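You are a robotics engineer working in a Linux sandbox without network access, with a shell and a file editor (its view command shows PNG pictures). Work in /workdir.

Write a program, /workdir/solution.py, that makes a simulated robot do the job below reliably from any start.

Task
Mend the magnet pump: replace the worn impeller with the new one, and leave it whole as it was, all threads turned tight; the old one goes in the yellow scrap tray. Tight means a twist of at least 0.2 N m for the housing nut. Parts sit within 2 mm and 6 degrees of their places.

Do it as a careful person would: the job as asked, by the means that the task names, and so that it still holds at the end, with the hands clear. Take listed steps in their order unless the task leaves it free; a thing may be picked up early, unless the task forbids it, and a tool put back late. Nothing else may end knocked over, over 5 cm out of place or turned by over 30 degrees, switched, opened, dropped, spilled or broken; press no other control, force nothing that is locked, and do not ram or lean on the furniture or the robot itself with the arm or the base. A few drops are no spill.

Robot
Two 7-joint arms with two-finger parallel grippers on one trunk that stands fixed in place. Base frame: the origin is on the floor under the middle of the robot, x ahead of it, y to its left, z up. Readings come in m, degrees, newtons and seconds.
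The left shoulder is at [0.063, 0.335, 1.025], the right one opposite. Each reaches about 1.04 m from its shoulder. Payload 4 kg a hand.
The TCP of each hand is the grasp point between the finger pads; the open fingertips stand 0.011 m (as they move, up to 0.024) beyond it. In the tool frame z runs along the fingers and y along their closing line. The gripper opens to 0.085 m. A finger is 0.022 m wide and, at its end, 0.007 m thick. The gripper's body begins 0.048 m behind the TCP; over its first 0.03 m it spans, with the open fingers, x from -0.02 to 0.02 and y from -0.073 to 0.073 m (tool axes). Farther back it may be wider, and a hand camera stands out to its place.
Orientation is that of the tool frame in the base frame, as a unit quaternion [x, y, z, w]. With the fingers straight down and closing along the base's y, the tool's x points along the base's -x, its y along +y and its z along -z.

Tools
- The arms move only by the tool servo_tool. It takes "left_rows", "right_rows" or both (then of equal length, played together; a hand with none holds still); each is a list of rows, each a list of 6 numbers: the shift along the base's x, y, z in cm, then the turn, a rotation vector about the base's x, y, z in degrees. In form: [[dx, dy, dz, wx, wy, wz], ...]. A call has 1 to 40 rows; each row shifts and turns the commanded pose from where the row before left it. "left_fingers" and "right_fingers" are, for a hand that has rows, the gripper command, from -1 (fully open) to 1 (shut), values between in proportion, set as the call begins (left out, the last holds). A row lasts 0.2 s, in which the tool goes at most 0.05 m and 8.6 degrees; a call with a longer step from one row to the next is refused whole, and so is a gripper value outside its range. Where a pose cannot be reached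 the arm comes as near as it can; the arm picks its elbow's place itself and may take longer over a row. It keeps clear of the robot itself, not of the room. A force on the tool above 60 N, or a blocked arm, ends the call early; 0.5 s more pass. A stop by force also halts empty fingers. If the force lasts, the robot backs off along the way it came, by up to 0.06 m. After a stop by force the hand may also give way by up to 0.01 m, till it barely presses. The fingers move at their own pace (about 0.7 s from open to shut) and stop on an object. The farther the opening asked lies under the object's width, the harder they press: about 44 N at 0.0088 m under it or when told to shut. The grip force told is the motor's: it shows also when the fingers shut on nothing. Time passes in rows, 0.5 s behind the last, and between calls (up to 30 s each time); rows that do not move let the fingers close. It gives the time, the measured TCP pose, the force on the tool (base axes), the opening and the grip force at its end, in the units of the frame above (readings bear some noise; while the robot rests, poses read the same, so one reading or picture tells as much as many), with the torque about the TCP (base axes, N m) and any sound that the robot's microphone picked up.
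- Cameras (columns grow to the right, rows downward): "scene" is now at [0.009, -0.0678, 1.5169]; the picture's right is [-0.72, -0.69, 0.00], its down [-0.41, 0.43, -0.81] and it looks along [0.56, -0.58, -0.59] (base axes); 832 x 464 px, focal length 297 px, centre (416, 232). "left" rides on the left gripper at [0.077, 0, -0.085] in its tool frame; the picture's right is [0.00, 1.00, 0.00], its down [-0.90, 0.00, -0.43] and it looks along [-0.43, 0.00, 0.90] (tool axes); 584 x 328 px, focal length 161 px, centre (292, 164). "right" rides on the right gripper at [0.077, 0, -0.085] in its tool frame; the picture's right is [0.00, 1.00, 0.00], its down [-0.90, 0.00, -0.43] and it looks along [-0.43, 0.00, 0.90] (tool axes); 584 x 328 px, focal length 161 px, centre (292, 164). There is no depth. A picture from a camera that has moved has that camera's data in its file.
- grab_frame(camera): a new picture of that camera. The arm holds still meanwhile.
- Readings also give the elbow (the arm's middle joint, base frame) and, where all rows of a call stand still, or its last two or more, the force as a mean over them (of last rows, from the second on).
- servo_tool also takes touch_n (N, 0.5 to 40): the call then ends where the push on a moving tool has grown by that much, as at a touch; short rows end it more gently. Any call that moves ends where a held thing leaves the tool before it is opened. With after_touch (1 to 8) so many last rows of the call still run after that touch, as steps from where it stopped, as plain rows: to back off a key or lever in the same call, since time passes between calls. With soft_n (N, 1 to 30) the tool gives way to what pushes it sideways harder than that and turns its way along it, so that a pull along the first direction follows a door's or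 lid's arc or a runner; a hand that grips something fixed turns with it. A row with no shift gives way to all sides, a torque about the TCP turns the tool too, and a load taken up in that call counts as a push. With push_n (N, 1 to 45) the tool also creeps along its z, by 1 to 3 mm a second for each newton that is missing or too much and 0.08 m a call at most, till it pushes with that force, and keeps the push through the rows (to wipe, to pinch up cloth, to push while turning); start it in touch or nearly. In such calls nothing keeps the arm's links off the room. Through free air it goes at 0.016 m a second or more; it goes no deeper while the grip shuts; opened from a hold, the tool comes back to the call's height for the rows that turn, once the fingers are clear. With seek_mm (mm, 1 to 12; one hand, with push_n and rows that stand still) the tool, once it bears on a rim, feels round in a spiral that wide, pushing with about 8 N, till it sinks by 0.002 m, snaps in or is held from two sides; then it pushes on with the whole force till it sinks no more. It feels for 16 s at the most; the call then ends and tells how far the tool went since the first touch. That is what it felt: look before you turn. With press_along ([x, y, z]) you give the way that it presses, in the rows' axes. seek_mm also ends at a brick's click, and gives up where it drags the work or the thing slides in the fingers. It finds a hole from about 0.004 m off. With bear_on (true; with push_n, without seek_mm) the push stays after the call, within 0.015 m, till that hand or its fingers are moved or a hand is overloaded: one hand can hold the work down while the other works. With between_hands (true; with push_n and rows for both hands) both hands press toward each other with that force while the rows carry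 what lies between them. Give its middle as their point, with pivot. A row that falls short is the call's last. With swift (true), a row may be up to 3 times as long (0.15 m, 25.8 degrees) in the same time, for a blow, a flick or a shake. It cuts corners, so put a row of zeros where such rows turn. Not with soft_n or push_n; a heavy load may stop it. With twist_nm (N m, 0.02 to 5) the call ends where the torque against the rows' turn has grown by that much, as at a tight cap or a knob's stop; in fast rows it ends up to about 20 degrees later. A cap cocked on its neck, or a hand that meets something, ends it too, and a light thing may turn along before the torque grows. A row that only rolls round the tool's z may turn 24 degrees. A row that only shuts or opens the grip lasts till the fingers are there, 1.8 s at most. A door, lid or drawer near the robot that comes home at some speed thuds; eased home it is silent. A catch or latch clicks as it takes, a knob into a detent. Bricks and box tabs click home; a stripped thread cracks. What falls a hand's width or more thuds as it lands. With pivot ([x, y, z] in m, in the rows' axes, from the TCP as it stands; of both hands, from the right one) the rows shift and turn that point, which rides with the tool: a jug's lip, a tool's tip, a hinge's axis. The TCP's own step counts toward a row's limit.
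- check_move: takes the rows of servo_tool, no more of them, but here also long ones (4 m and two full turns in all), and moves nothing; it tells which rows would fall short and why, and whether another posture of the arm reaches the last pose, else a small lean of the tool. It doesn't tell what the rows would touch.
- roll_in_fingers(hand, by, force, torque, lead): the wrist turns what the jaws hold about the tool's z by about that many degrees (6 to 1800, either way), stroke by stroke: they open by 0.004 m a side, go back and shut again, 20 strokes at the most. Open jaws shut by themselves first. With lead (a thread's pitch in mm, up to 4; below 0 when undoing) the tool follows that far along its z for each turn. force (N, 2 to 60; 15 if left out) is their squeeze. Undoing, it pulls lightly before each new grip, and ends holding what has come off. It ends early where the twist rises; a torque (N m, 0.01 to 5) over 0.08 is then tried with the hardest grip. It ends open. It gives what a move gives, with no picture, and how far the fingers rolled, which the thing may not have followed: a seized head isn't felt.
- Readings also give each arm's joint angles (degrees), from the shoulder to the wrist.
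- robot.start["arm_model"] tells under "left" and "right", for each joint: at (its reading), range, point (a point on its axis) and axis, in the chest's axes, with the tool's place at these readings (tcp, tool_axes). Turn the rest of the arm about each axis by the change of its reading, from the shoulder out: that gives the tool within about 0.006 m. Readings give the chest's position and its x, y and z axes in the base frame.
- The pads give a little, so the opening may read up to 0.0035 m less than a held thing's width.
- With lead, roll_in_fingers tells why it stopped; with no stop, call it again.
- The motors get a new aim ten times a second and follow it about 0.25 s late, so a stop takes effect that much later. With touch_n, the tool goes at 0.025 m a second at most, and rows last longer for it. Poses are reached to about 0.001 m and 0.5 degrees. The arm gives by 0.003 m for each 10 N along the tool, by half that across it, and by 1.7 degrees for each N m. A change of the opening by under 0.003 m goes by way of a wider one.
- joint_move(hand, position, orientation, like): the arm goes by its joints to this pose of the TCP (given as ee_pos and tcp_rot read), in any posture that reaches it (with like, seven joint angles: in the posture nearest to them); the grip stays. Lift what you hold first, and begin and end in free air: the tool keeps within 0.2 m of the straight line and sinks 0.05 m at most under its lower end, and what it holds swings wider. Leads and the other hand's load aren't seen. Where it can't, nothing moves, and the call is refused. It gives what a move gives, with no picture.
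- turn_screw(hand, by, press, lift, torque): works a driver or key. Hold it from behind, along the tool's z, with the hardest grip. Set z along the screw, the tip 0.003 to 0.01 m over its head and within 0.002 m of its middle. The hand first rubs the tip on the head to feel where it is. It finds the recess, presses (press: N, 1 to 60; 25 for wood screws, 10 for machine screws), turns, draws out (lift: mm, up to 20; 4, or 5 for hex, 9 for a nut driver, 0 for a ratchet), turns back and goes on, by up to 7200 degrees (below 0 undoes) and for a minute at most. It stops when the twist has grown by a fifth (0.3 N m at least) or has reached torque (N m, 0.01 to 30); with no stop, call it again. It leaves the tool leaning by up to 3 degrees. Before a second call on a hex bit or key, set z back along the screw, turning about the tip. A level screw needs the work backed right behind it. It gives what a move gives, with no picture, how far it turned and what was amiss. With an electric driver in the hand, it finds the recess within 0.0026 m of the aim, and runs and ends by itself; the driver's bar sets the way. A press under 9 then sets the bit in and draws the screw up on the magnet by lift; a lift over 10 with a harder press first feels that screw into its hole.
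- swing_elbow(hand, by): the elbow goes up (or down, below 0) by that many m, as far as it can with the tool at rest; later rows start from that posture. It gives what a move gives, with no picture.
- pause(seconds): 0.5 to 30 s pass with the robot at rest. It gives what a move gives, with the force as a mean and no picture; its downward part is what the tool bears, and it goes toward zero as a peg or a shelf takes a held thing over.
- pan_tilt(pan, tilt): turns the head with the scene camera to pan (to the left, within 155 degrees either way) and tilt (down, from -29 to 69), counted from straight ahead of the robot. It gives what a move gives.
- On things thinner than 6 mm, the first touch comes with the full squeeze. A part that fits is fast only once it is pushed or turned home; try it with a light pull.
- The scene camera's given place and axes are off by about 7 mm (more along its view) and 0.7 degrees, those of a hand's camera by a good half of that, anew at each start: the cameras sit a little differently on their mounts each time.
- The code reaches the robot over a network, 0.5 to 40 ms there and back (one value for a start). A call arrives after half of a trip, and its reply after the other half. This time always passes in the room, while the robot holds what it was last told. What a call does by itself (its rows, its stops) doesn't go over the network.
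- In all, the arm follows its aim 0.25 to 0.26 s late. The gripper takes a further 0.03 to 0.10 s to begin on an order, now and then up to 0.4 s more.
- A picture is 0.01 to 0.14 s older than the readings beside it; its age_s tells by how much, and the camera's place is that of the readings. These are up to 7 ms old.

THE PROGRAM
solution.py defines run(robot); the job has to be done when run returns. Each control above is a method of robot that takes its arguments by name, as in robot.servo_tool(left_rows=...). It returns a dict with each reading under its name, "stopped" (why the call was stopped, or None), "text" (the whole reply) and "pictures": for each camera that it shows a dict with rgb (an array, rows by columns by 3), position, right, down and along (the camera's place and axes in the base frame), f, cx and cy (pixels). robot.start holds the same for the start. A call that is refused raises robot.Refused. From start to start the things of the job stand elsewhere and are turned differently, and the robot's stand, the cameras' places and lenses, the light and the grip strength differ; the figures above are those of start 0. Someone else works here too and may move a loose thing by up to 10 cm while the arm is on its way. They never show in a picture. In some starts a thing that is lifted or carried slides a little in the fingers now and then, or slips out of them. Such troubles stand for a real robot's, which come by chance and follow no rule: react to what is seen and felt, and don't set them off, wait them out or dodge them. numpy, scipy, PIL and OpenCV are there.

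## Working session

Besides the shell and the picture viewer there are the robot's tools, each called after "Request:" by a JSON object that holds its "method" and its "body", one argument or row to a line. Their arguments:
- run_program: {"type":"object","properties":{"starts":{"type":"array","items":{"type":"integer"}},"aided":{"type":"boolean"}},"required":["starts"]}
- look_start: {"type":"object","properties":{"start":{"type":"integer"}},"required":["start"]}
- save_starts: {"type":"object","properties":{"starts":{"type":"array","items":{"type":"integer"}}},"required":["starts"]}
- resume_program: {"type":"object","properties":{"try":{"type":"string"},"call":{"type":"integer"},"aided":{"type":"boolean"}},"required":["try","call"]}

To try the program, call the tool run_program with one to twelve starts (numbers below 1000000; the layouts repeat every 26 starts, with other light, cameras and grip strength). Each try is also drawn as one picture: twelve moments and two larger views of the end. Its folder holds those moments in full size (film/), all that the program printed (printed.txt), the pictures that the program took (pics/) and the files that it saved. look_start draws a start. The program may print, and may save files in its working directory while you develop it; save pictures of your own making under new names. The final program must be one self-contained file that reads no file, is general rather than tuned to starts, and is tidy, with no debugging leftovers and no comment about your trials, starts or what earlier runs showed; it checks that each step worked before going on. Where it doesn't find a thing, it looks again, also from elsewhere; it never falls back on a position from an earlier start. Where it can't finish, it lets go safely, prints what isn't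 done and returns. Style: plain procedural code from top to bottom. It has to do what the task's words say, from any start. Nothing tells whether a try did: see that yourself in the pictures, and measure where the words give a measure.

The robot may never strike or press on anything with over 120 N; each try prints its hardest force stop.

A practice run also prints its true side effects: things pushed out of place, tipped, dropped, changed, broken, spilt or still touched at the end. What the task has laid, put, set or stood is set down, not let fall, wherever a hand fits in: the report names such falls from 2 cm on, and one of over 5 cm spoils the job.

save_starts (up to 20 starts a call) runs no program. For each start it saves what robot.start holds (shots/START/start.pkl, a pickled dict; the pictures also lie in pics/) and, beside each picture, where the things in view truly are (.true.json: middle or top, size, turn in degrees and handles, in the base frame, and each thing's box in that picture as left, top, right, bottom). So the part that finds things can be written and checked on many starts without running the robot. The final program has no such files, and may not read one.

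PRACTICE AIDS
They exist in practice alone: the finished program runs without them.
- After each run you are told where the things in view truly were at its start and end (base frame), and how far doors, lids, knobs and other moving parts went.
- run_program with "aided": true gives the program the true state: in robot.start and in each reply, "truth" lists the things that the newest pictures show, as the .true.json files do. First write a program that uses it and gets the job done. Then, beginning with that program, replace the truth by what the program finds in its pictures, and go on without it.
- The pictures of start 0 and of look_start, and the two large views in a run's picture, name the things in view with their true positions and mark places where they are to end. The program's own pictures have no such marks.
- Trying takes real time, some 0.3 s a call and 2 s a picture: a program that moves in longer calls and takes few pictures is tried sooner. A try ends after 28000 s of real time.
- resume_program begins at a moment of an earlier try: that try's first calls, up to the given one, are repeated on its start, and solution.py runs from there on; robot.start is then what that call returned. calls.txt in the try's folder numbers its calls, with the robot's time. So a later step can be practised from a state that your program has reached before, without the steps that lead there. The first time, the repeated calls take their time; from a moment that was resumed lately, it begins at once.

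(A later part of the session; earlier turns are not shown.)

View /workdir/pics/a.png

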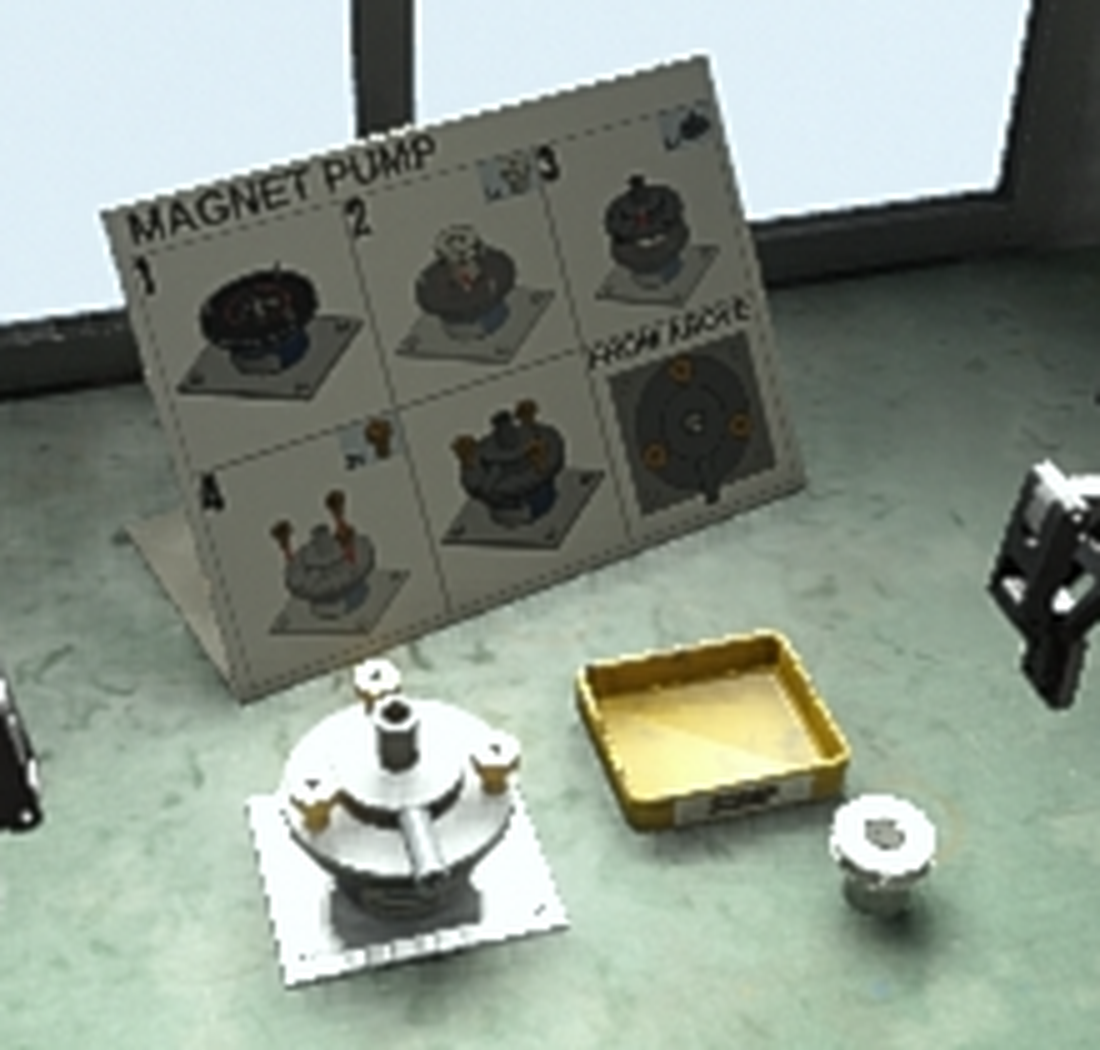

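```bash
cd /workdir; cat > lib0.py <<'E'
import numpy as np
from scipy.spatial.transform import Rotation as Rot
DOWN = Rot.from_quat([0, 1, 0, 0])
S = {}
def note(r):
    S['r'] = r
    return r
def pose(hand):
    r = S['r']
    return np.array(r[hand + '_ee_pos']), Rot.from_quat(r[hand + '_tcp_rot'])
def ori(yaw=0, pitch=0, roll=0):
    return Rot.from_euler('z', yaw, degrees=True) * Rot.from_euler('y', -pitch, degrees=True) * Rot.from_euler('x', roll, degrees=True) * DOWN
def move(robot, hand, p, R=None, step=0.04, fingers=None, **kw):
    p0, R0 = pose(hand)
    R = R0 if R is None else R
    d = np.array(p) - p0
    w = (R * R0.inv()).as_rotvec(degrees=True)
    n = int(max(1, np.ceil(np.linalg.norm(d) / step), np.ceil(np.linalg.norm(w) / 8)))
    rows = [list(d * 100 / n) + list(w / n)] * n
    if fingers is not None: kw[hand + '_fingers'] = fingers
    r = note(robot.servo_tool(**{hand + '_rows': rows}, **kw))
    print('move', hand, np.round(p, 4), '->', r[hand + '_ee_pos'], 'rot err', np.round((pose(hand)[1] * R.inv()).as_rotvec(degrees=True), 2), 'F', r[hand + '_contact_force'], 'w', r[hand+'_gripper_width'], 'stopped', r['stopped'], 't', r['t'])
    return r
def fing(w):
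    return float(np.clip(1 - 2 * w / 0.085, -1, 1))
E
cat lib0.py > solution.py; cat >> solution.py <<'E'
def run(robot):
    note(robot.start)
    h = 'right'
    r = move(robot, h, [0.6, -0.3, 1.05], ori())
    print(r['text']); print(r.keys()); print(r['pictures'].keys())
    for y, z in ((-0.17, 1.04), (-0.29, 1.04), (-0.41, 1.04), (-0.41, 0.95), (-0.29, 0.96)):
        move(robot, h, [0.95 if z > 1 else 0.93, y, z], ori(0, 60))
        r = robot.grab_frame(camera=h)
    print(r['text']); print(r.keys())
    move(robot, h, [0.75, -0.16, 1.0], ori())
    robot.grab_frame(camera=h)
    move(robot, h, [0.77, -0.16, 0.88], ori())
    robot.grab_frame(camera=h)
    move(robot, h, [0.70, -0.16, 0.88], ori())
    robot.grab_frame(camera=h)
    move(robot, h, [0.70, -0.16, 0.90], ori(0, 30))
    robot.grab_frame(camera=h)
    move(robot, h, [0.68, -0.16, 0.88], ori(0, 50))
    robot.grab_frame(camera=h)
    move(robot, h, [0.66, -0.40, 0.90], ori(0, 0))
    move(robot, h, [0.70, -0.40, 0.80], ori(0, 0))
    robot.grab_frame(camera=h)
    move(robot, h, [0.63, -0.40, 0.80], ori(0, 0))
    robot.grab_frame(camera=h)
    move(robot, h, [0.62, -0.40, 0.80], ori(0, 45))
    robot.grab_frame(camera=h)
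    move(robot, h, [0.6, -0.40, 0.95], ori(0, 0))
E
```

```text
(no output)
```

Request:
{"method": "run_program", "body": {
  "starts": [1],
  "aided": true
}}

```text
start 1: the program ran to its end; ended at 32 s after 29 calls; force stops 0; side effects: none; picture: runs/004_start1/film.png
truly, at the start (base frame, m): new impeller middle [0.63, -0.401, 0.747], turned -27.0 degrees; pump housing middle [0.702, -0.16, 0.813], turned -90.0 degrees; housing nut middle [0.76, -0.16, 0.805], turned -90.0 degrees; housing nut middle [0.693, -0.113, 0.805], turned -90.0 degrees; housing nut middle [0.693, -0.207, 0.805], turned -90.0 degrees; yellow scrap tray top [0.75, -0.35, 0.729], turned -90.0 degrees; crown ring middle [0.575, 0.2, 0.734], turned -90.0 degrees; line feeder middle [0.59, 0.307, 0.759], turned -90.0 degrees; scrap tray middle [0.75, -0.35, 0.74], turned -90.0 degrees; tailing jaw middle [0.67, 0.205, 0.739], turned -90.0 degrees; drive shaft middle [0.59, 0.38, 0.799], turned -90.0 degrees
truly, at the end (base frame, m): new impeller middle [0.63, -0.401, 0.747], turned -27.0 degrees; pump housing middle [0.702, -0.16, 0.813], turned -90.0 degrees; housing nut middle [0.76, -0.16, 0.805], turned -90.0 degrees; housing nut middle [0.693, -0.113, 0.805], turned -90.0 degrees; housing nut middle [0.693, -0.207, 0.805], turned -90.0 degrees; yellow scrap tray top [0.75, -0.35, 0.729], turned -90.0 degrees; scrap tray middle [0.75, -0.35, 0.74], turned -90.0 degrees; crown ring middle [0.575, 0.2, 0.734], turned -90.0 degrees; line feeder middle [0.59, 0.307, 0.759], turned -90.0 degrees; tailing jaw middle [0.67, 0.205, 0.739], turned -90.0 degrees; drive shaft middle [0.59, 0.38, 0.799], turned -90.0 degrees; leaflet middle [0.997, -0.273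, 0.858], turned -75.0 degrees
, 'left_contact_force', 'left_ft_torque', 'left_gripper_width', 'left_gripper_force', 'left_joint angles', 'left_elbow', 'right_ee_pos', 'right_tcp_rot', 'right_contact_force', 'right_ft_torque', 'right_gripper_width', 'right_gripper_force', 'right_joint angles', 'right_elbow', "right joints allow a turn about the tool's z of", 'chest position', 'chest axes', 'head pan, tilt', 'truth', 'pictures'])
dict_keys([])
move right [ 0.95 -0.17  1.04] -> [0.9516, -0.1688, 1.0401] rot err [ 0.04 -0.1   0.16] F [0.0, 0.2, 0.0] w 0.0853 stopped None t 4.2
move right [ 0.95 -0.29  1.04] -> [0.9483, -0.2923, 1.0399] rot err [ 0.   -0.26  0.  ] F [0.2, 0.0, -0.2] w 0.0853 stopped None t 5.7
move right [ 0.95 -0.41  1.04] -> [0.9512, -0.4063, 1.0391] rot err [0.   0.25 0.  ] F [-0.7, -0.3, -0.1] w 0.0853 stopped None t 7.6
move right [ 0.93 -0.41  0.95] -> [0.9293, -0.4104, 0.9491] rot err [-0.24 -0.1  -0.27] F [-0.2, -0.6, -0.7] w 0.0853 stopped None t 9.2
move right [ 0.93 -0.29  0.96] -> [0.9309, -0.2943, 0.9609] rot err [0.04 0.25 0.16] F [0.0, 0.6, 0.2] w 0.0853 stopped None t 11.3
taken
dict_keys(['stopped', 'text', 'taken', 'truth', 'pictures'])
move right [ 0.75 -0.16  1.  ] -> [0.7787, -0.1799, 0.9934] rot err [ 0.46 -9.87  0.11] F [0.2, -0.4, -0.3] w 0.0853 stopped None t 14.3
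move right [ 0.77 -0.16  0.88] -> [0.7716, -0.1704, 0.9351] rot err [ 0.11 -5.16  0.11] F [0.7, -0.2, -0.6] w 0.0853 stopped None t 15.5
move right [ 0.7  -0.16  0.88] -> [0.7004, -0.1587, 0.8797] rot err [ 0.    0.   -0.23] F [0.9, 0.0, -0.3] w 0.0853 stopped None t 17.1
move right [ 0.7  -0.16  0.9 ] -> [0.6998, -0.1605, 0.901] rot err [0.11 0.2  0.03] F [1.1, 0.0, 0.6] w 0.0853 stopped None t 19.2
move right [ 0.68 -0.16  0.88] -> [0.6805, -0.16, 0.8805] rot err [-0.1  -0.41 -0.05] F [0.6, 0.0, -0.1] w 0.0853 stopped None t 21.7
move right [ 0.66 -0.4   0.9 ] -> [0.6593, -0.4004, 0.899] rot err [0.8  0.11 0.46] F [-0.2, 1.3, 0.2] w 0.0853 stopped None t 24.6
move right [ 0.7 -0.4  0.8] -> [0.7012, -0.4009, 0.7999] rot err [-0.57  0.23 -0.57] F [0.0, -0.2, 0.5] w 0.0853 stopped None t 25.7
move right [ 0.63 -0.4   0.8 ] -> [0.6294, -0.4007, 0.8005] rot err [-0.23 -0.34  0.23] F [-0.4, -0.2, -0.2] w 0.0853 stopped None t 27.0
move right [ 0.62 -0.4   0.8 ] -> [0.6192, -0.3992, 0.801] rot err [0.11 0.08 0.04] F [-0.5, 0.2, 0.0] w 0.0853 stopped None t 29.5
move right [ 0.6  -0.4   0.95] -> [0.6011, -0.398, 0.9488] rot err [ 0.23 -0.11 -0.11] F [-0.2, 0.1, 0.1] w 0.0853 stopped None t 32.3
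```

```bash
cd /workdir; ls runs/004_start1 runs/004_start1/pics; head -c 2500 runs/004_start1/printed.txt; cat runs/004_start1/calls.txt | cut -c1-200 | head -40
cat > mont.py <<'E'
import sys
from PIL import Image, ImageDraw
def mont(files,out,cols=2,scale=1.0,crop=None):
    ims=[]
    for f in files:
        im=Image.open(f).convert('RGB') if isinstance(f,str) else Image.fromarray(f)
        if crop: im=im.crop(crop)
        im=im.resize((int(im.width*scale),int(im.height*scale)),Image.LANCZOS)
        if isinstance(f,str): ImageDraw.Draw(im).text((3,3),'/'.join(f.split('/')[-3:]),fill=(255,0,255))
        ims.append(im)
    w=max(i.width for i in ims);h=max(i.height for i in ims)
    rows=(len(ims)+cols-1)//cols
    M=Image.new('RGB',(w*cols,h*rows))
    for k,i in enumerate(ims): M.paste(i,((k%cols)*w,(k//cols)*h))
    M.save(out)
if __name__=='__main__':
    crop=None if sys.argv[4]=='-' else tuple(map(int,sys.argv[4].split(',')))
    mont(sys.argv[5:],sys.argv[1],int(sys.argv[2]),float(sys.argv[3]),crop)
E
python3 mont.py pics/a.png 2 1.6 - $(ls runs/004_start1/pics/*right.png | sed -n 2,7p); python3 mont.py pics/b.png 2 2.5 130,0,454,220 $(ls runs/004_start1/pics/*right.png | sed -n 9,14p)
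```

```text
runs/004_start1:
calls.txt
film
film.png
pics
printed.txt
solution.py

runs/004_start1/pics:
000_left.json
000_left.png
000_right.json
000_right.png
000_scene.json
000_scene.png
003_right.json
003_right.png
006_right.json
006_right.png
008_right.json
008_right.png
010_right.json
010_right.png
013_right.json
013_right.png
015_right.json
015_right.png
017_right.json
017_right.png
020_right.json
020_right.png
022_right.json
022_right.png
024_right.json
024_right.png
028_right.json
028_right.png
030_right.json
030_right.png
032_right.json
032_right.png
move right [ 0.6  -0.3   1.05] -> [0.5993, -0.3003, 1.05] rot err [-0.23  0.23  0.  ] F [0.5, -0.8, -0.6] w 0.0853 stopped None t 1.6
t: 1.6
left_ee_pos: [0.4535, 0.0748, 1.0578]
left_tcp_rot: [0.0, 1.0, 0.0, 0.0]
left_contact_force: [-0.5, 0.9, 0.7]
left_ft_torque: [-0.02, 0.02, -0.01]
left_gripper_width: 0.0852
left_gripper_force: 0.1
left_joint angles: [21.2, 23.3, -18.2, 76.1, 7.2, 81.7, 141.0]
left_elbow: [0.2162, 0.2752, 1.4127]
right_ee_pos: [0.5993, -0.3003, 1.05]
right_tcp_rot: [0.0, 1.0, -0.002, -0.002]
right_contact_force: [0.5, -0.8, -0.6]
right_ft_torque: [0.04, 0.02, 0.03]
right_gripper_width: 0.0853
right_gripper_force: 0.2
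right_joint angles: [29.0, 39.1, 55.8, 62.2, -31.2, 92.8, -161.9]
right_elbow: [0.3005, -0.2067, 1.3488]
right joints allow a turn about the tool's z of: [20.0, -360.0]
chest position: [0.0, 0.0001, 1.0248]
chest axes: [[1.0, 0.0, 0.0], [0.0, 1.0, 0.0], [0.0, 0.0, 1.0]]
head pan, tilt: [-14.4, 35.2]
dict_keys(['stopped', 'text', 't', 'left_ee_pos', 'left_tcp_rot', 'left_contact_force', 'left_ft_torque', 'left_gripper_width', 'left_gripper_force', 'left_joint angles', 'left_elbow', 'right_ee_pos', 'right_tcp_rot', 'right_contact_force', 'right_ft_torque', 'right_gripper_width', 'right_gripper_force', 'right_joint angles', 'right_elbow', "right joints allow a turn about the tool's z of", 'chest position', 'chest axes', 'head pan, tilt', 'truth', 'pictures'])
dict_keys([])
move right [ 0.95 -0.17  1.04] -> [0.9516, -0.1688, 1.0401] rot err [ 0.04 -0.1   0.16] F [0.0, 0.2, 0.0] w 0.0853 stopped None t 4.2
move right [ 0.95 -0.29  1.04] -> [0.9483, -0.2923, 1.0399] rot err [ 0.   -0.26  0.  ] F [0.2, 0.0, -0.2] w 0.0853 stopped None t 5.7
move right [ 0.95 -0.41  1.04] -> [0.9512, -0.4063, 1.0391] rot err [0.   0.25 0.  ] F [-0.7, -0.3, -0.1] w 0.0853 stopped None t 7.6
move right [ 0.93 -0.41  0.95] -> [0.9293, -0.4104, 0.9491] rot err [-0.24 -0.1  -0.27] F [-0.2, -0.6, -0.7] w 0.0853 stopped None t 9.2
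move right [ 0.93 -0.29  0.96] -> [0.9309, -0.2943, 0.9609] rot err [0.04 0.25 0.16] F [0.0, 0.6, 0.2] w 0.0853 stopped None t 11.3
taken
dict_keys(['stopped', 'text', 'taken', 'truth', 'pictures'])
move right [ 0.75 -0.16  1.  ] -> [0.7787, -0.1799, 0.9934] rot err [ 0.46 -9.87  0.11] F [0.2, -0.4, -0.3] w 0.0853 stopped None t 14.3
move right [ 0.77 -0.16  0.88] -> [0.7716, -0.1704, 0.9351] rot err [ 0.11 -5.16  0.11] F [0.7, -0.2, -0.6] w 0.0853 stopped None t 15.5
move right [ 0.7  -0.16  0.88] -> [0.7004, -0.1587, 0.8797]1 1.6 s servo_tool
2 4.2 s servo_tool
3 4.2 s grab_frame
4 5.7 s servo_tool
5 5.7 s grab_frame
6 7.6 s servo_tool
7 7.6 s grab_frame
8 9.2 s servo_tool
9 9.2 s grab_frame
10 11.3 s servo_tool
11 11.3 s grab_frame
12 14.3 s servo_tool
13 14.3 s grab_frame
14 15.5 s servo_tool
15 15.5 s grab_frame
16 17.1 s servo_tool
17 17.1 s grab_frame
18 19.2 s servo_tool
19 19.2 s grab_frame
20 21.7 s servo_tool
21 21.7 s grab_frame
22 24.6 s servo_tool
23 25.7 s servo_tool
24 25.7 s grab_frame
25 27.0 s servo_tool
26 27.0 s grab_frame
27 29.5 s servo_tool
28 29.5 s grab_frame
29 32.3 s servo_tool
```

View /workdir/pics/a.png

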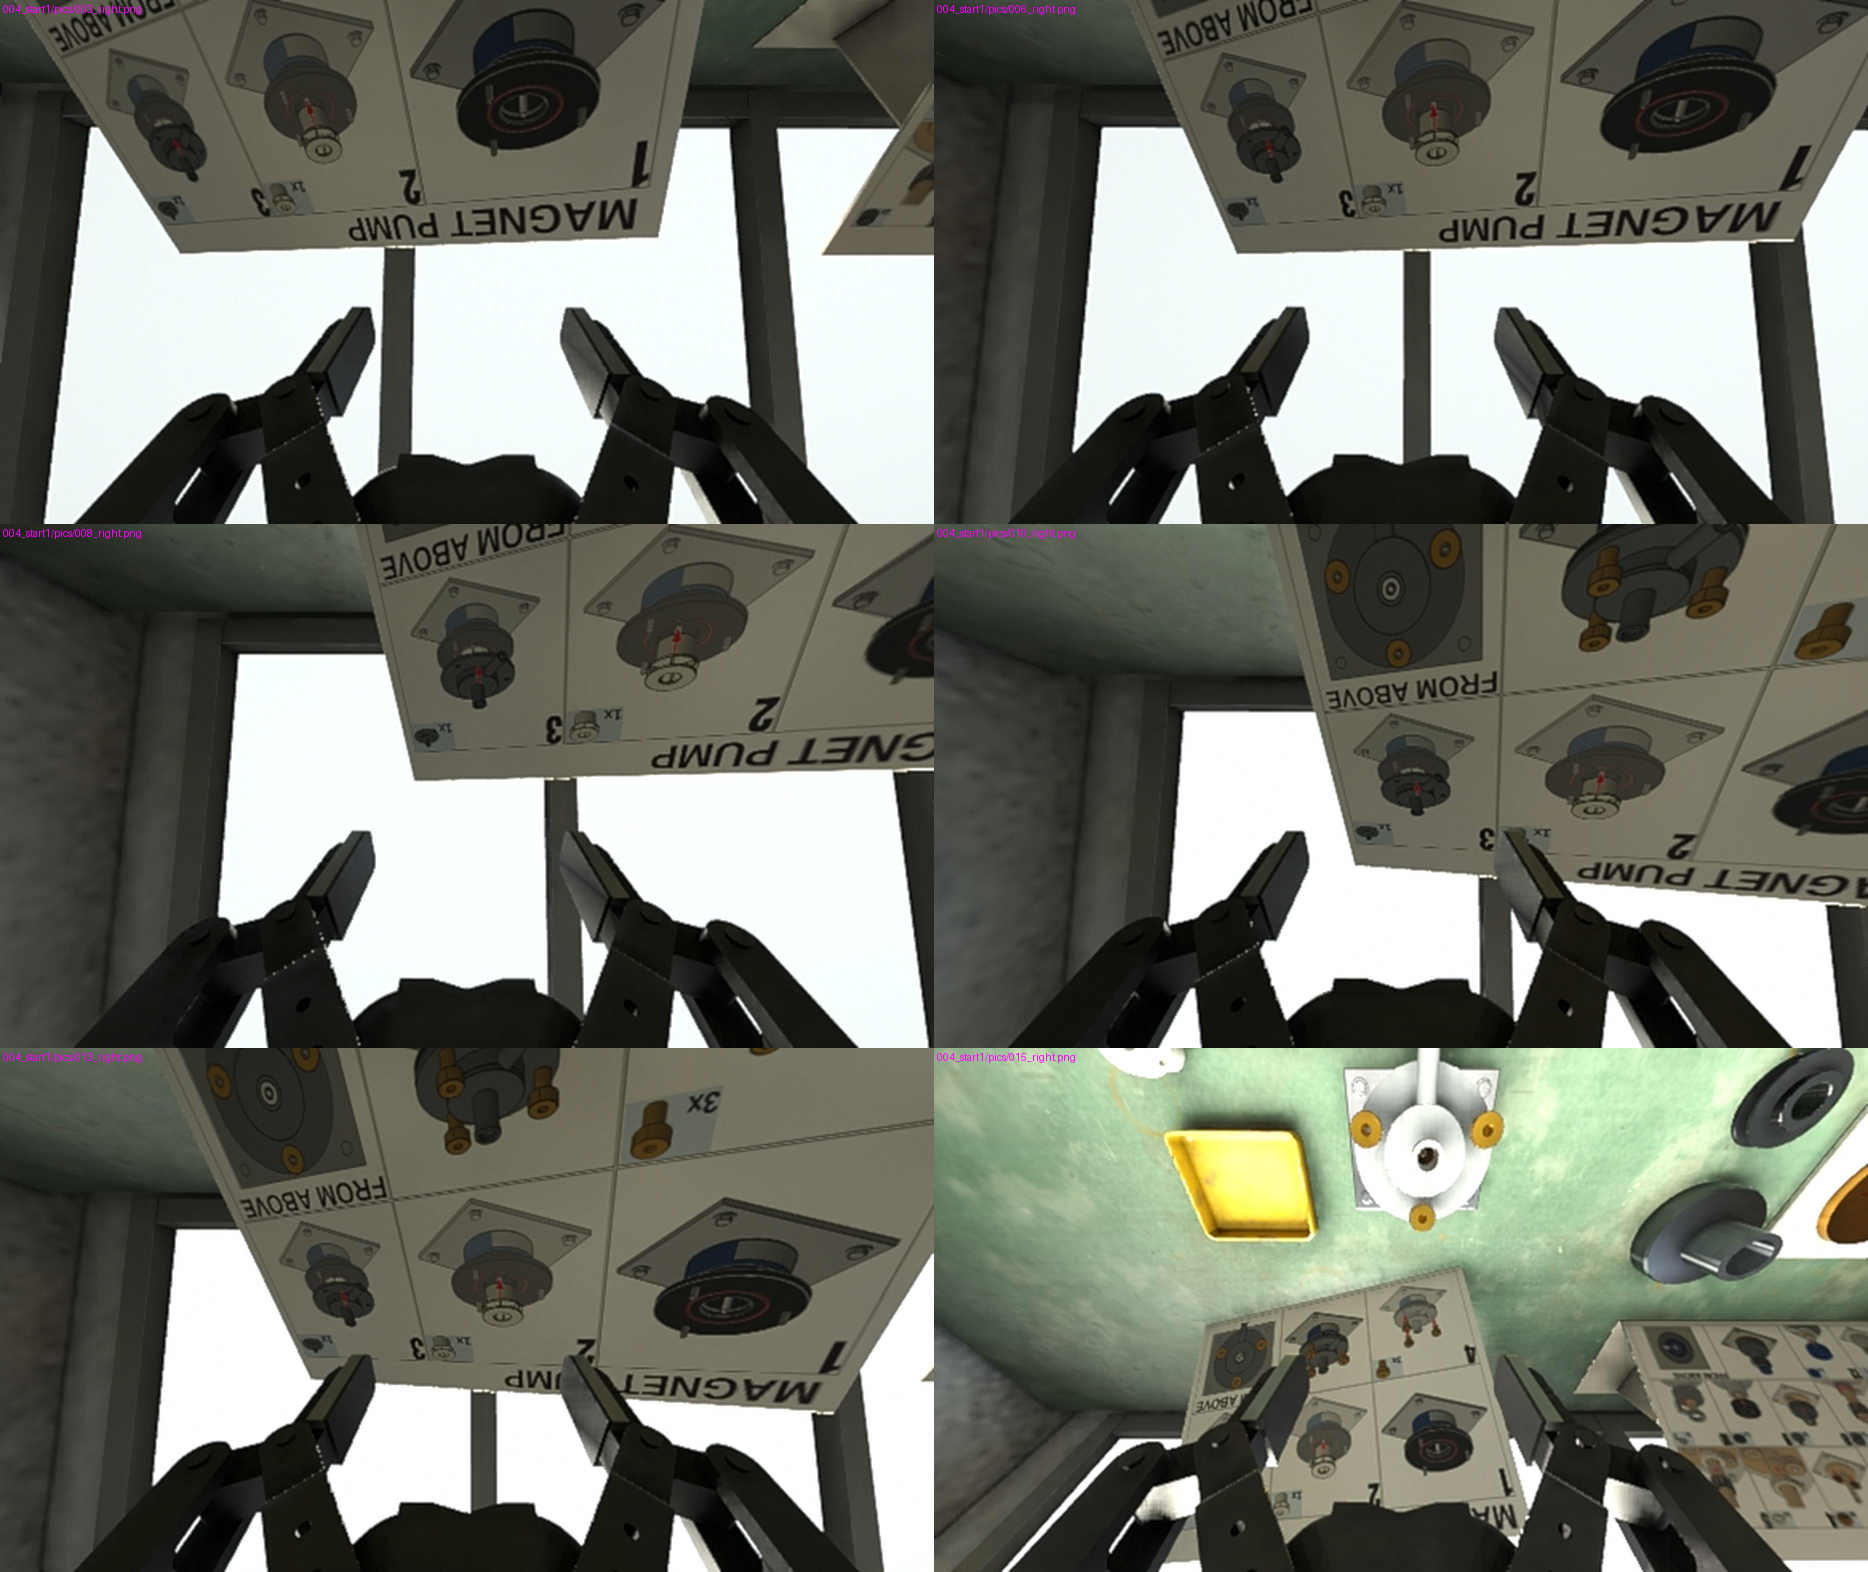

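View /workdir/pics/b.png

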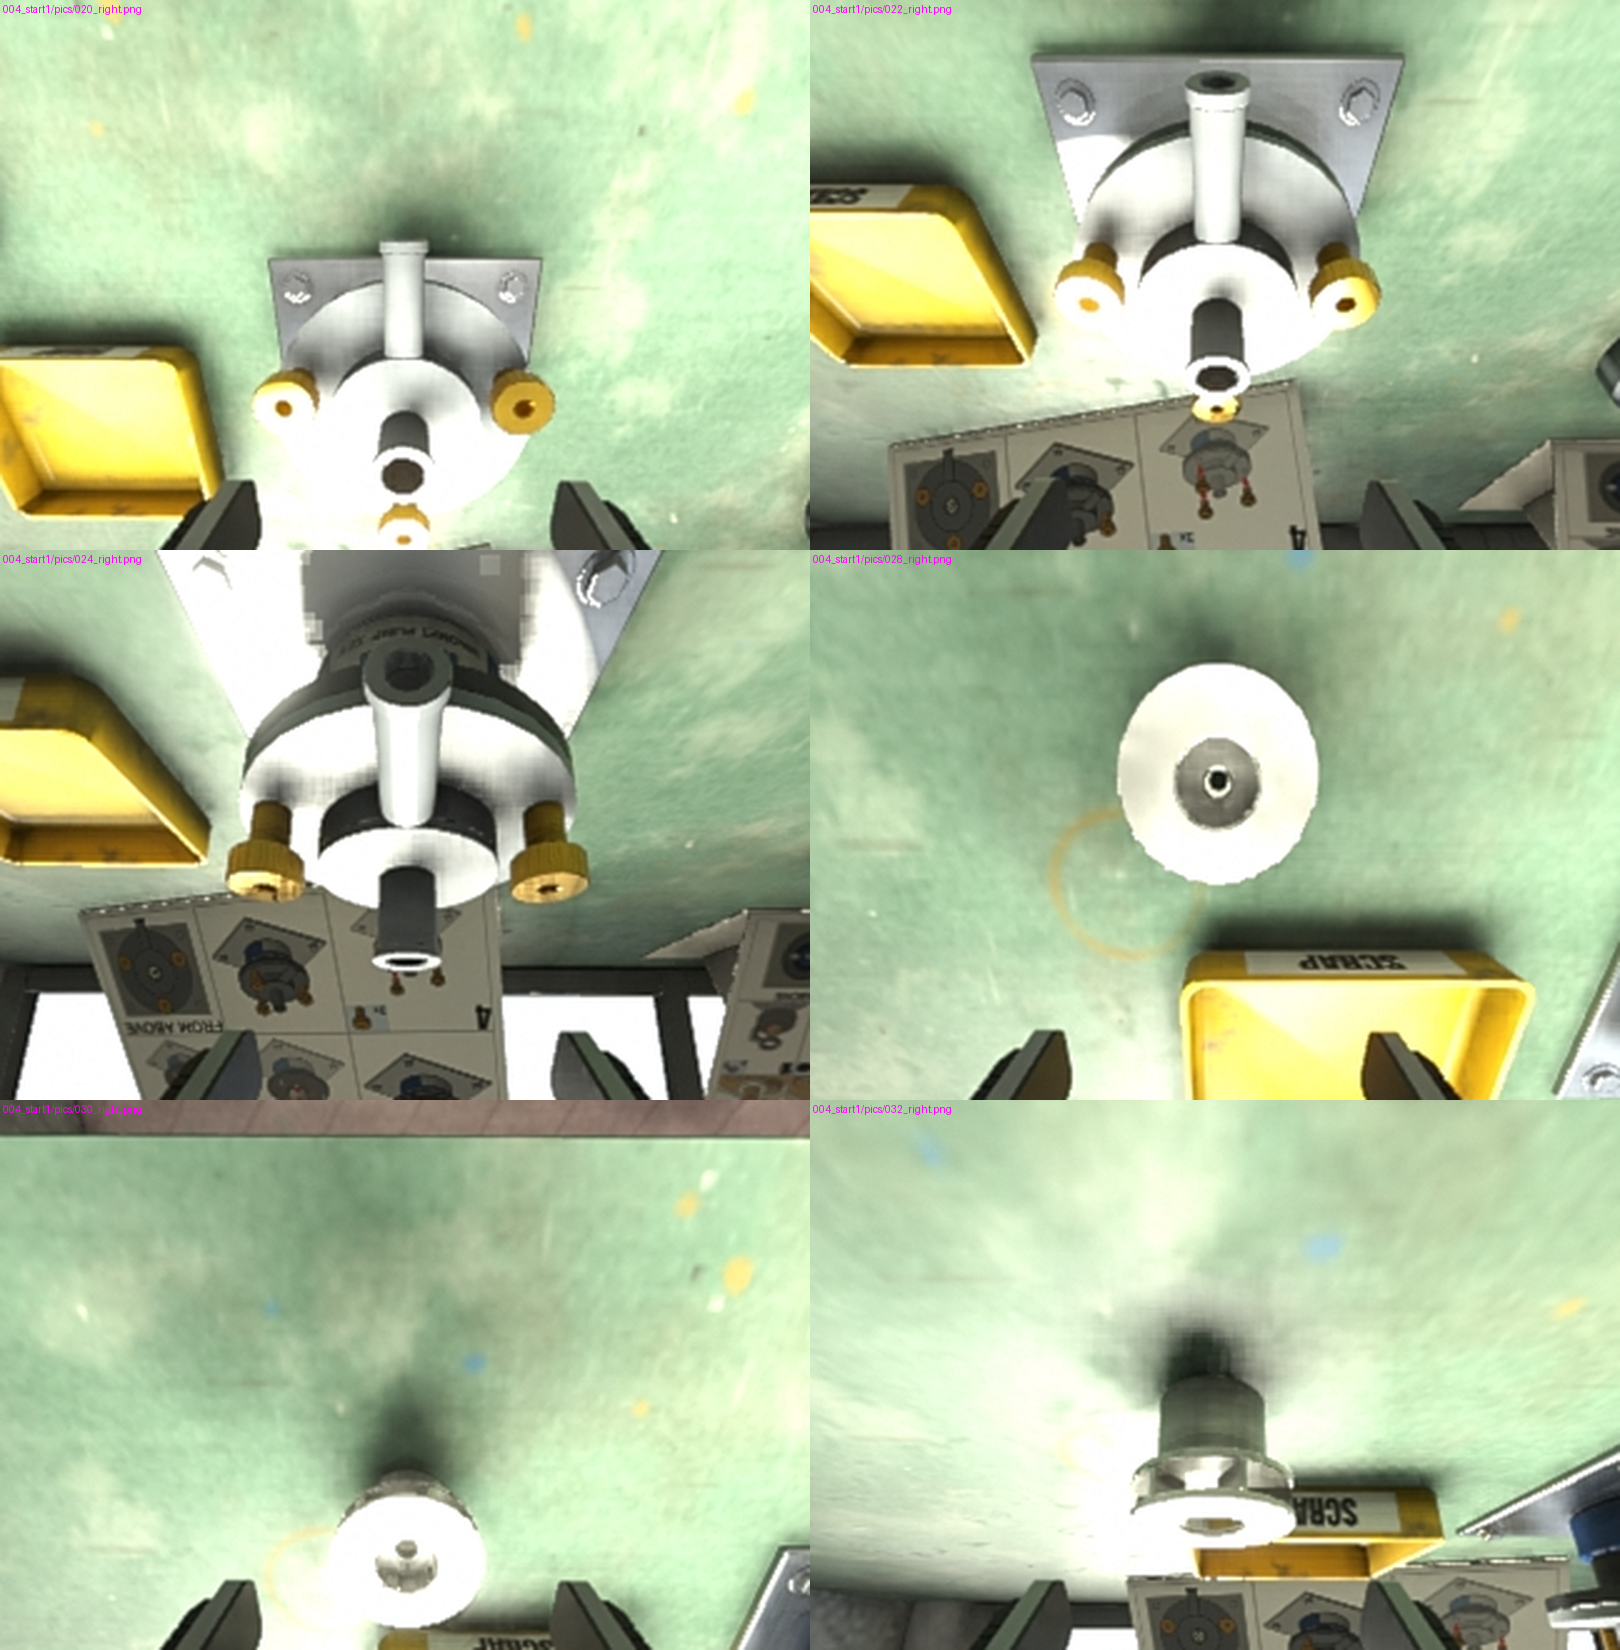

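```bash
cd /workdir; cat >> lib0.py <<'E'
def truth(robot, r=None, names=('nut','housing','impeller')):
    r = r or S['r']
    for t in r['truth'] if isinstance(r['truth'], list) else r['truth']['things']:
        if any(n in t['name'] for n in names): print('   T', {k: v for k, v in t.items() if k not in ('box',)})
def settle(robot, hand, p, R, n=3):
    for i in range(n):
        p0, R0 = pose(hand)
        if np.linalg.norm(p0 - p) < 0.0003 and (R * R0.inv()).magnitude() < np.radians(0.25): break
        move(robot, hand, p, R)
def brief(r, hand='right'):
    for l in r['text'].split('\n'):
        if not l.startswith(('left', 'chest', 'head')): print('   |', l)
E
cat lib0.py > solution.py; cat >> solution.py <<'E'
def run(robot):
    note(robot.start)
    h = 'right'
    print(type(robot.start['truth']))
    move(robot, h, [0.693, -0.207, 0.95], ori(0), fingers=fing(0.04))
    R = ori(-70)
    brief(move(robot, h, [0.693, -0.207, 0.87], R))
    for i in range(3):
        r = note(robot.servo_tool(right_rows=[[0]*6]*2)); print(r['right_ee_pos'], r['right_tcp_rot'])
    settle(robot, h, [0.693, -0.207, 0.87], R, 5)
    robot.grab_frame(camera=h)
    move(robot, h, [0.693, -0.207, 0.834], R, touch_n=5)
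    settle(robot, h, [0.693, -0.207, 0.834], R, 5)
    robot.grab_frame(camera=h)
    for k in range(4):
        r = note(robot.roll_in_fingers(hand=h, by=-360, force=30, torque=1.0, lead=-1.0)); brief(r)
        r = robot.grab_frame(camera=h); truth(robot, r, ('nut',))
    robot.grab_frame(camera='scene')
E
```

```text
(no output)
```

Request:
{"method": "run_program", "body": {
  "starts": [1],
  "aided": true
}}

```text
start 1: the program ran to its end; ended at 23 s after 27 calls; force stops 0; side effects: none; picture: runs/005_start1/film.png
truly, at the start (base frame, m): new impeller middle [0.63, -0.401, 0.747], turned -27.0 degrees; pump housing middle [0.702, -0.16, 0.813], turned -90.0 degrees; housing nut middle [0.76, -0.16, 0.805], turned -90.0 degrees; housing nut middle [0.693, -0.113, 0.805], turned -90.0 degrees; housing nut middle [0.693, -0.207, 0.805], turned -90.0 degrees; yellow scrap tray top [0.75, -0.35, 0.729], turned -90.0 degrees; crown ring middle [0.575, 0.2, 0.734], turned -90.0 degrees; line feeder middle [0.59, 0.307, 0.759], turned -90.0 degrees; scrap tray middle [0.75, -0.35, 0.74], turned -90.0 degrees; tailing jaw middle [0.67, 0.205, 0.739], turned -90.0 degrees; drive shaft middle [0.59, 0.38, 0.799], turned -90.0 degrees
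truly, at the end (base frame, m): new impeller middle [0.63, -0.401, 0.747], turned -27.0 degrees; pump housing middle [0.702, -0.16, 0.813], turned -90.0 degrees; housing nut middle [0.76, -0.16, 0.805], turned -90.0 degrees; housing nut middle [0.693, -0.113, 0.805], turned -90.0 degrees; housing nut middle [0.693, -0.207, 0.805], turned -90.0 degrees; yellow scrap tray top [0.75, -0.35, 0.729], turned -90.0 degrees; scrap tray middle [0.75, -0.35, 0.74], turned -90.0 degrees; leaflet middle [0.997, -0.273, 0.858], turned -75.0 degrees; crown ring middle [0.575, 0.2, 0.734], turned -90.0 degrees; line feeder middle [0.59, 0.307, 0.759], turned -90.0 degrees; tailing jaw middle [0.67, 0.205, 0.739], turned -90.0 degrees; drive shaft middle [0.59, 0.38, 0.799], turned -90.0 degrees; winch drum middle [0.805, 0.195, 0.765], turned -90.0 degrees
 49.5, -84.1, 109.2, -175.5]
   | right_elbow: [0.4004, -0.1089, 1.1363]
   | fingers rolled: 0.0
   | strokes: 0
   | stopped: the jaws are shut, and hold nothing
   T {'name': 'housing nut', 'centre': [0.76, -0.16, 0.805], 'size': [0.025, 0.025, 0.029], 'yaw': -90.0, 'tilt': 0, 'foot_top_z': [0.791, 0.82]}
   T {'name': 'housing nut', 'centre': [0.693, -0.113, 0.805], 'size': [0.025, 0.025, 0.029], 'yaw': -90.0, 'tilt': 0, 'foot_top_z': [0.791, 0.82]}
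   T {'name': 'housing nut', 'centre': [0.693, -0.207, 0.805], 'size': [0.025, 0.025, 0.029], 'yaw': -90.0, 'tilt': 0, 'foot_top_z': [0.791, 0.82]}
   | t: 21.0
   | right_ee_pos: [0.6857, -0.1993, 0.9268]
   | right_tcp_rot: [0.111, 0.994, -0.008, 0.003]
   | right_contact_force: [0.2, 0.1, 0.3]
   | right_mean force: [-0.18, 0.07, -0.15]
   | right_ft_torque: [-0.01, -0.01, -0.01]
   | right_gripper_width: 0.0
   | right_gripper_force: 36.5
   | right_joint angles: [35.1, 73.7, 102.2, 49.5, -84.1, 109.2, -175.5]
   | right_elbow: [0.4004, -0.1089, 1.1363]
   | fingers rolled: 0.0
   | strokes: 0
   | stopped: the jaws are shut, and hold nothing
   T {'name': 'housing nut', 'centre': [0.76, -0.16, 0.805], 'size': [0.025, 0.025, 0.029], 'yaw': -90.0, 'tilt': 0, 'foot_top_z': [0.791, 0.82]}
   T {'name': 'housing nut', 'centre': [0.693, -0.113, 0.805], 'size': [0.025, 0.025, 0.029], 'yaw': -90.0, 'tilt': 0, 'foot_top_z': [0.791, 0.82]}
   T {'name': 'housing nut', 'centre': [0.693, -0.207, 0.805], 'size': [0.025, 0.025, 0.029], 'yaw': -90.0, 'tilt': 0, 'foot_top_z': [0.791, 0.82]}
   | t: 23.0
   | right_ee_pos: [0.6857, -0.1993, 0.9268]
   | right_tcp_rot: [0.111, 0.994, -0.008, 0.003]
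   | right_contact_force: [-0.1, 0.5, 0.0]
   | right_mean force: [-0.01, 0.07, -0.05]
   | right_ft_torque: [0.01, 0.0, 0.0]
   | right_gripper_width: 0.0
   | right_gripper_force: 37.1
   | right_joint angles: [35.1, 73.7, 102.2, 49.5, -84.1, 109.2, -175.5]
   | right_elbow: [0.4004, -0.1089, 1.1363]
   | fingers rolled: 0.0
   | strokes: 0
   | stopped: the jaws are shut, and hold nothing
   T {'name': 'housing nut', 'centre': [0.76, -0.16, 0.805], 'size': [0.025, 0.025, 0.029], 'yaw': -90.0, 'tilt': 0, 'foot_top_z': [0.791, 0.82]}
   T {'name': 'housing nut', 'centre': [0.693, -0.113, 0.805], 'size': [0.025, 0.025, 0.029], 'yaw': -90.0, 'tilt': 0, 'foot_top_z': [0.791, 0.82]}
   T {'name': 'housing nut', 'centre': [0.693, -0.207, 0.805], 'size': [0.025, 0.025, 0.029], 'yaw': -90.0, 'tilt': 0, 'foot_top_z': [0.791, 0.82]}
```

```bash
cd /workdir; cat $(ls -d runs/* | tail -1)/printed.txt
```

```text
<class 'list'>
move right [ 0.693 -0.207  0.95 ] -> [0.6951, -0.2098, 0.9502] rot err [-0.23  0.11 -0.11] F [0.6, -1.0, -0.1] w 0.0403 stopped None t 2.2
move right [ 0.693 -0.207  0.87 ] -> [0.6942, -0.207, 0.9369] rot err [-0.1   0.07 58.64] F [0.1, 0.2, -0.1] w 0.0403 stopped None t 4.0
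   | t: 4.0
   | right_ee_pos: [0.6942, -0.207, 0.9369]
   | right_tcp_rot: [0.099, 0.995, -0.001, 0.0]
   | right_contact_force: [0.1, 0.2, -0.1]
   | right_ft_torque: [0.01, -0.01, 0.01]
   | right_gripper_width: 0.0403
   | right_gripper_force: 0.0
   | right_joint angles: [32.2, 72.8, 101.8, 45.6, -85.4, 110.3, -175.4]
   | right_elbow: [0.4088, -0.1262, 1.1441]
   | right hand out of reach, approached as far as the arm can: row 2 (row 2: joint 7 at its end (1 is at the shoulder); short by 0.005 m and 4.0 degrees)
   | right joints allow a turn about the tool's z of: [0.0, -350.0]
[0.6943, -0.207, 0.9373] [0.099, 0.995, 0.0, 0.0]
[0.6943, -0.207, 0.9372] [0.099, 0.995, -0.001, 0.0]
[0.6942, -0.207, 0.9372] [0.099, 0.995, -0.001, 0.0]
move right [ 0.693 -0.207  0.87 ] -> [0.6932, -0.2066, 0.936] rot err [ 0.07  0.1  58.64] F [0.1, 0.0, -0.4] w 0.0403 stopped None t 7.5
move right [ 0.693 -0.207  0.87 ] -> [0.6926, -0.2056, 0.9353] rot err [-0.37 -0.32 57.95] F [-0.1, -0.1, 0.5] w 0.0403 stopped None t 8.2
move right [ 0.693 -0.207  0.87 ] -> [0.6918, -0.2052, 0.9341] rot err [-0.3  -0.23 58.07] F [0.4, -0.4, 0.4] w 0.0403 stopped None t 8.9
move right [ 0.693 -0.207  0.87 ] -> [0.6912, -0.2046, 0.9335] rot err [-0.3  -0.23 58.07] F [-0.2, 0.4, 0.0] w 0.0403 stopped None t 9.6
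move right [ 0.693 -0.207  0.87 ] -> [0.6903, -0.2042, 0.9325] rot err [-0.3  -0.23 58.07] F [-1.8, -0.2, 0.5] w 0.0403 stopped None t 10.3
move right [ 0.693 -0.207  0.834] -> [0.6902, -0.2033, 0.9312] rot err [-6.000e-01 -2.000e-02  5.771e+01] F [-0.5, 0.3, -0.1] w 0.0403 stopped None t 11.1
move right [ 0.693 -0.207  0.834] -> [0.6893, -0.2021, 0.9311] rot err [-6.000e-01 -2.000e-02  5.771e+01] F [0.7, 0.4, -0.5] w 0.0403 stopped None t 11.8
move right [ 0.693 -0.207  0.834] -> [0.6883, -0.2019, 0.9301] rot err [-6.000e-01 -2.000e-02  5.771e+01] F [-0.1, 0.3, -0.5] w 0.0403 stopped None t 12.5
move right [ 0.693 -0.207  0.834] -> [0.6876, -0.2008, 0.9292] rot err [-6.000e-01 -2.000e-02  5.726e+01] F [0.0, -0.1, 0.2] w 0.0403 stopped None t 13.2
move right [ 0.693 -0.207  0.834] -> [0.6865, -0.2005, 0.9276] rot err [-6.000e-01 -2.000e-02  5.726e+01] F [0.2, 0.0, 0.0] w 0.0403 stopped None t 13.9
move right [ 0.693 -0.207  0.834] -> [0.6857, -0.1993, 0.9268] rot err [-0.99  0.25 57.25] F [-0.3, 0.1, -0.2] w 0.0403 stopped None t 14.6
   | t: 16.9
   | right_ee_pos: [0.6857, -0.1993, 0.9268]
   | right_tcp_rot: [0.111, 0.994, -0.008, 0.003]
   | right_contact_force: [0.5, 0.4, -0.7]
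   | right_mean force: [0.17, 0.06, -0.01]
   | right_ft_torque: [0.0, 0.03, 0.03]
   | right_gripper_width: 0.0
   | right_gripper_force: 37.0
   | right_joint angles: [35.1, 73.7, 102.2, 49.5, -84.1, 109.2, -175.5]
   | right_elbow: [0.4004, -0.1089, 1.1363]
   | fingers rolled: 0.0
   | strokes: 0
   | stopped: the jaws are shut, and hold nothing
   T {'name': 'housing nut', 'centre': [0.76, -0.16, 0.805], 'size': [0.025, 0.025, 0.029], 'yaw': -90.0, 'tilt': 0, 'foot_top_z': [0.791, 0.82]}
   T {'name': 'housing nut', 'centre': [0.693, -0.113, 0.805], 'size': [0.025, 0.025, 0.029], 'yaw': -90.0, 'tilt': 0, 'foot_top_z': [0.791, 0.82]}
   T {'name': 'housing nut', 'centre': [0.693, -0.207, 0.805], 'size': [0.025, 0.025, 0.029], 'yaw': -90.0, 'tilt': 0, 'foot_top_z': [0.791, 0.82]}
   | t: 19.0
   | right_ee_pos: [0.6857, -0.1993, 0.9268]
   | right_tcp_rot: [0.111, 0.994, -0.008, 0.003]
   | right_contact_force: [0.4, -0.2, 0.1]
   | right_mean force: [0.0, 0.05, 0.02]
   | right_ft_torque: [0.01, 0.01, -0.03]
   | right_gripper_width: 0.0
   | right_gripper_force: 36.9
   | right_joint angles: [35.1, 73.7, 102.2, 49.5, -84.1, 109.2, -175.5]
   | right_elbow: [0.4004, -0.1089, 1.1363]
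   | fingers rolled: 0.0
   | strokes: 0
   | stopped: the jaws are shut, and hold nothing
   T {'name': 'housing nut', 'centre': [0.76, -0.16, 0.805], 'size': [0.025, 0.025, 0.029], 'yaw': -90.0, 'tilt': 0, 'foot_top_z': [0.791, 0.82]}
   T {'name': 'housing nut', 'centre': [0.693, -0.113, 0.805], 'size': [0.025, 0.025, 0.029], 'yaw': -90.0, 'tilt': 0, 'foot_top_z': [0.791, 0.82]}
   T {'name': 'housing nut', 'centre': [0.693, -0.207, 0.805], 'size': [0.025, 0.025, 0.029], 'yaw': -90.0, 'tilt': 0, 'foot_top_z': [0.791, 0.82]}
   | t: 21.0
   | right_ee_pos: [0.6857, -0.1993, 0.9268]
   | right_tcp_rot: [0.111, 0.994, -0.008, 0.003]
   | right_contact_force: [0.2, 0.1, 0.3]
   | right_mean force: [-0.18, 0.07, -0.15]
   | right_ft_torque: [-0.01, -0.01, -0.01]
   | right_gripper_width: 0.0
   | right_gripper_force: 36.5
   | right_joint angles: [35.1, 73.7, 102.2, 49.5, -84.1, 109.2, -175.5]
   | right_elbow: [0.4004, -0.1089, 1.1363]
   | fingers rolled: 0.0
   | strokes: 0
   | stopped: the jaws are shut, and hold nothing
   T {'name': 'housing nut', 'centre': [0.76, -0.16, 0.805], 'size': [0.025, 0.025, 0.029], 'yaw': -90.0, 'tilt': 0, 'foot_top_z': [0.791, 0.82]}
   T {'name': 'housing nut', 'centre': [0.693, -0.113, 0.805], 'size': [0.025, 0.025, 0.029], 'yaw': -90.0, 'tilt': 0, 'foot_top_z': [0.791, 0.82]}
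   T {'name': 'housing nut', 'centre': [0.693, -0.207, 0.805], 'size': [0.025, 0.025, 0.029], 'yaw': -90.0, 'tilt': 0, 'foot_top_z': [0.791, 0.82]}
   | t: 23.0
   | right_ee_pos: [0.6857, -0.1993, 0.9268]
   | right_tcp_rot: [0.111, 0.994, -0.008, 0.003]
   | right_contact_force: [-0.1, 0.5, 0.0]
   | right_mean force: [-0.01, 0.07, -0.05]
   | right_ft_torque: [0.01, 0.0, 0.0]
   | right_gripper_width: 0.0
   | right_gripper_force: 37.1
   | right_joint angles: [35.1, 73.7, 102.2, 49.5, -84.1, 109.2, -175.5]
   | right_elbow: [0.4004, -0.1089, 1.1363]
   | fingers rolled: 0.0
   | strokes: 0
   | stopped: the jaws are shut, and hold nothing
   T {'name': 'housing nut', 'centre': [0.76, -0.16, 0.805], 'size': [0.025, 0.025, 0.029], 'yaw': -90.0, 'tilt': 0, 'foot_top_z': [0.791, 0.82]}
   T {'name': 'housing nut', 'centre': [0.693, -0.113, 0.805], 'size': [0.025, 0.025, 0.029], 'yaw': -90.0, 'tilt': 0, 'foot_top_z': [0.791, 0.82]}
   T {'name': 'housing nut', 'centre': [0.693, -0.207, 0.805], 'size': [0.025, 0.025, 0.029], 'yaw': -90.0, 'tilt': 0, 'foot_top_z': [0.791, 0.82]}
```

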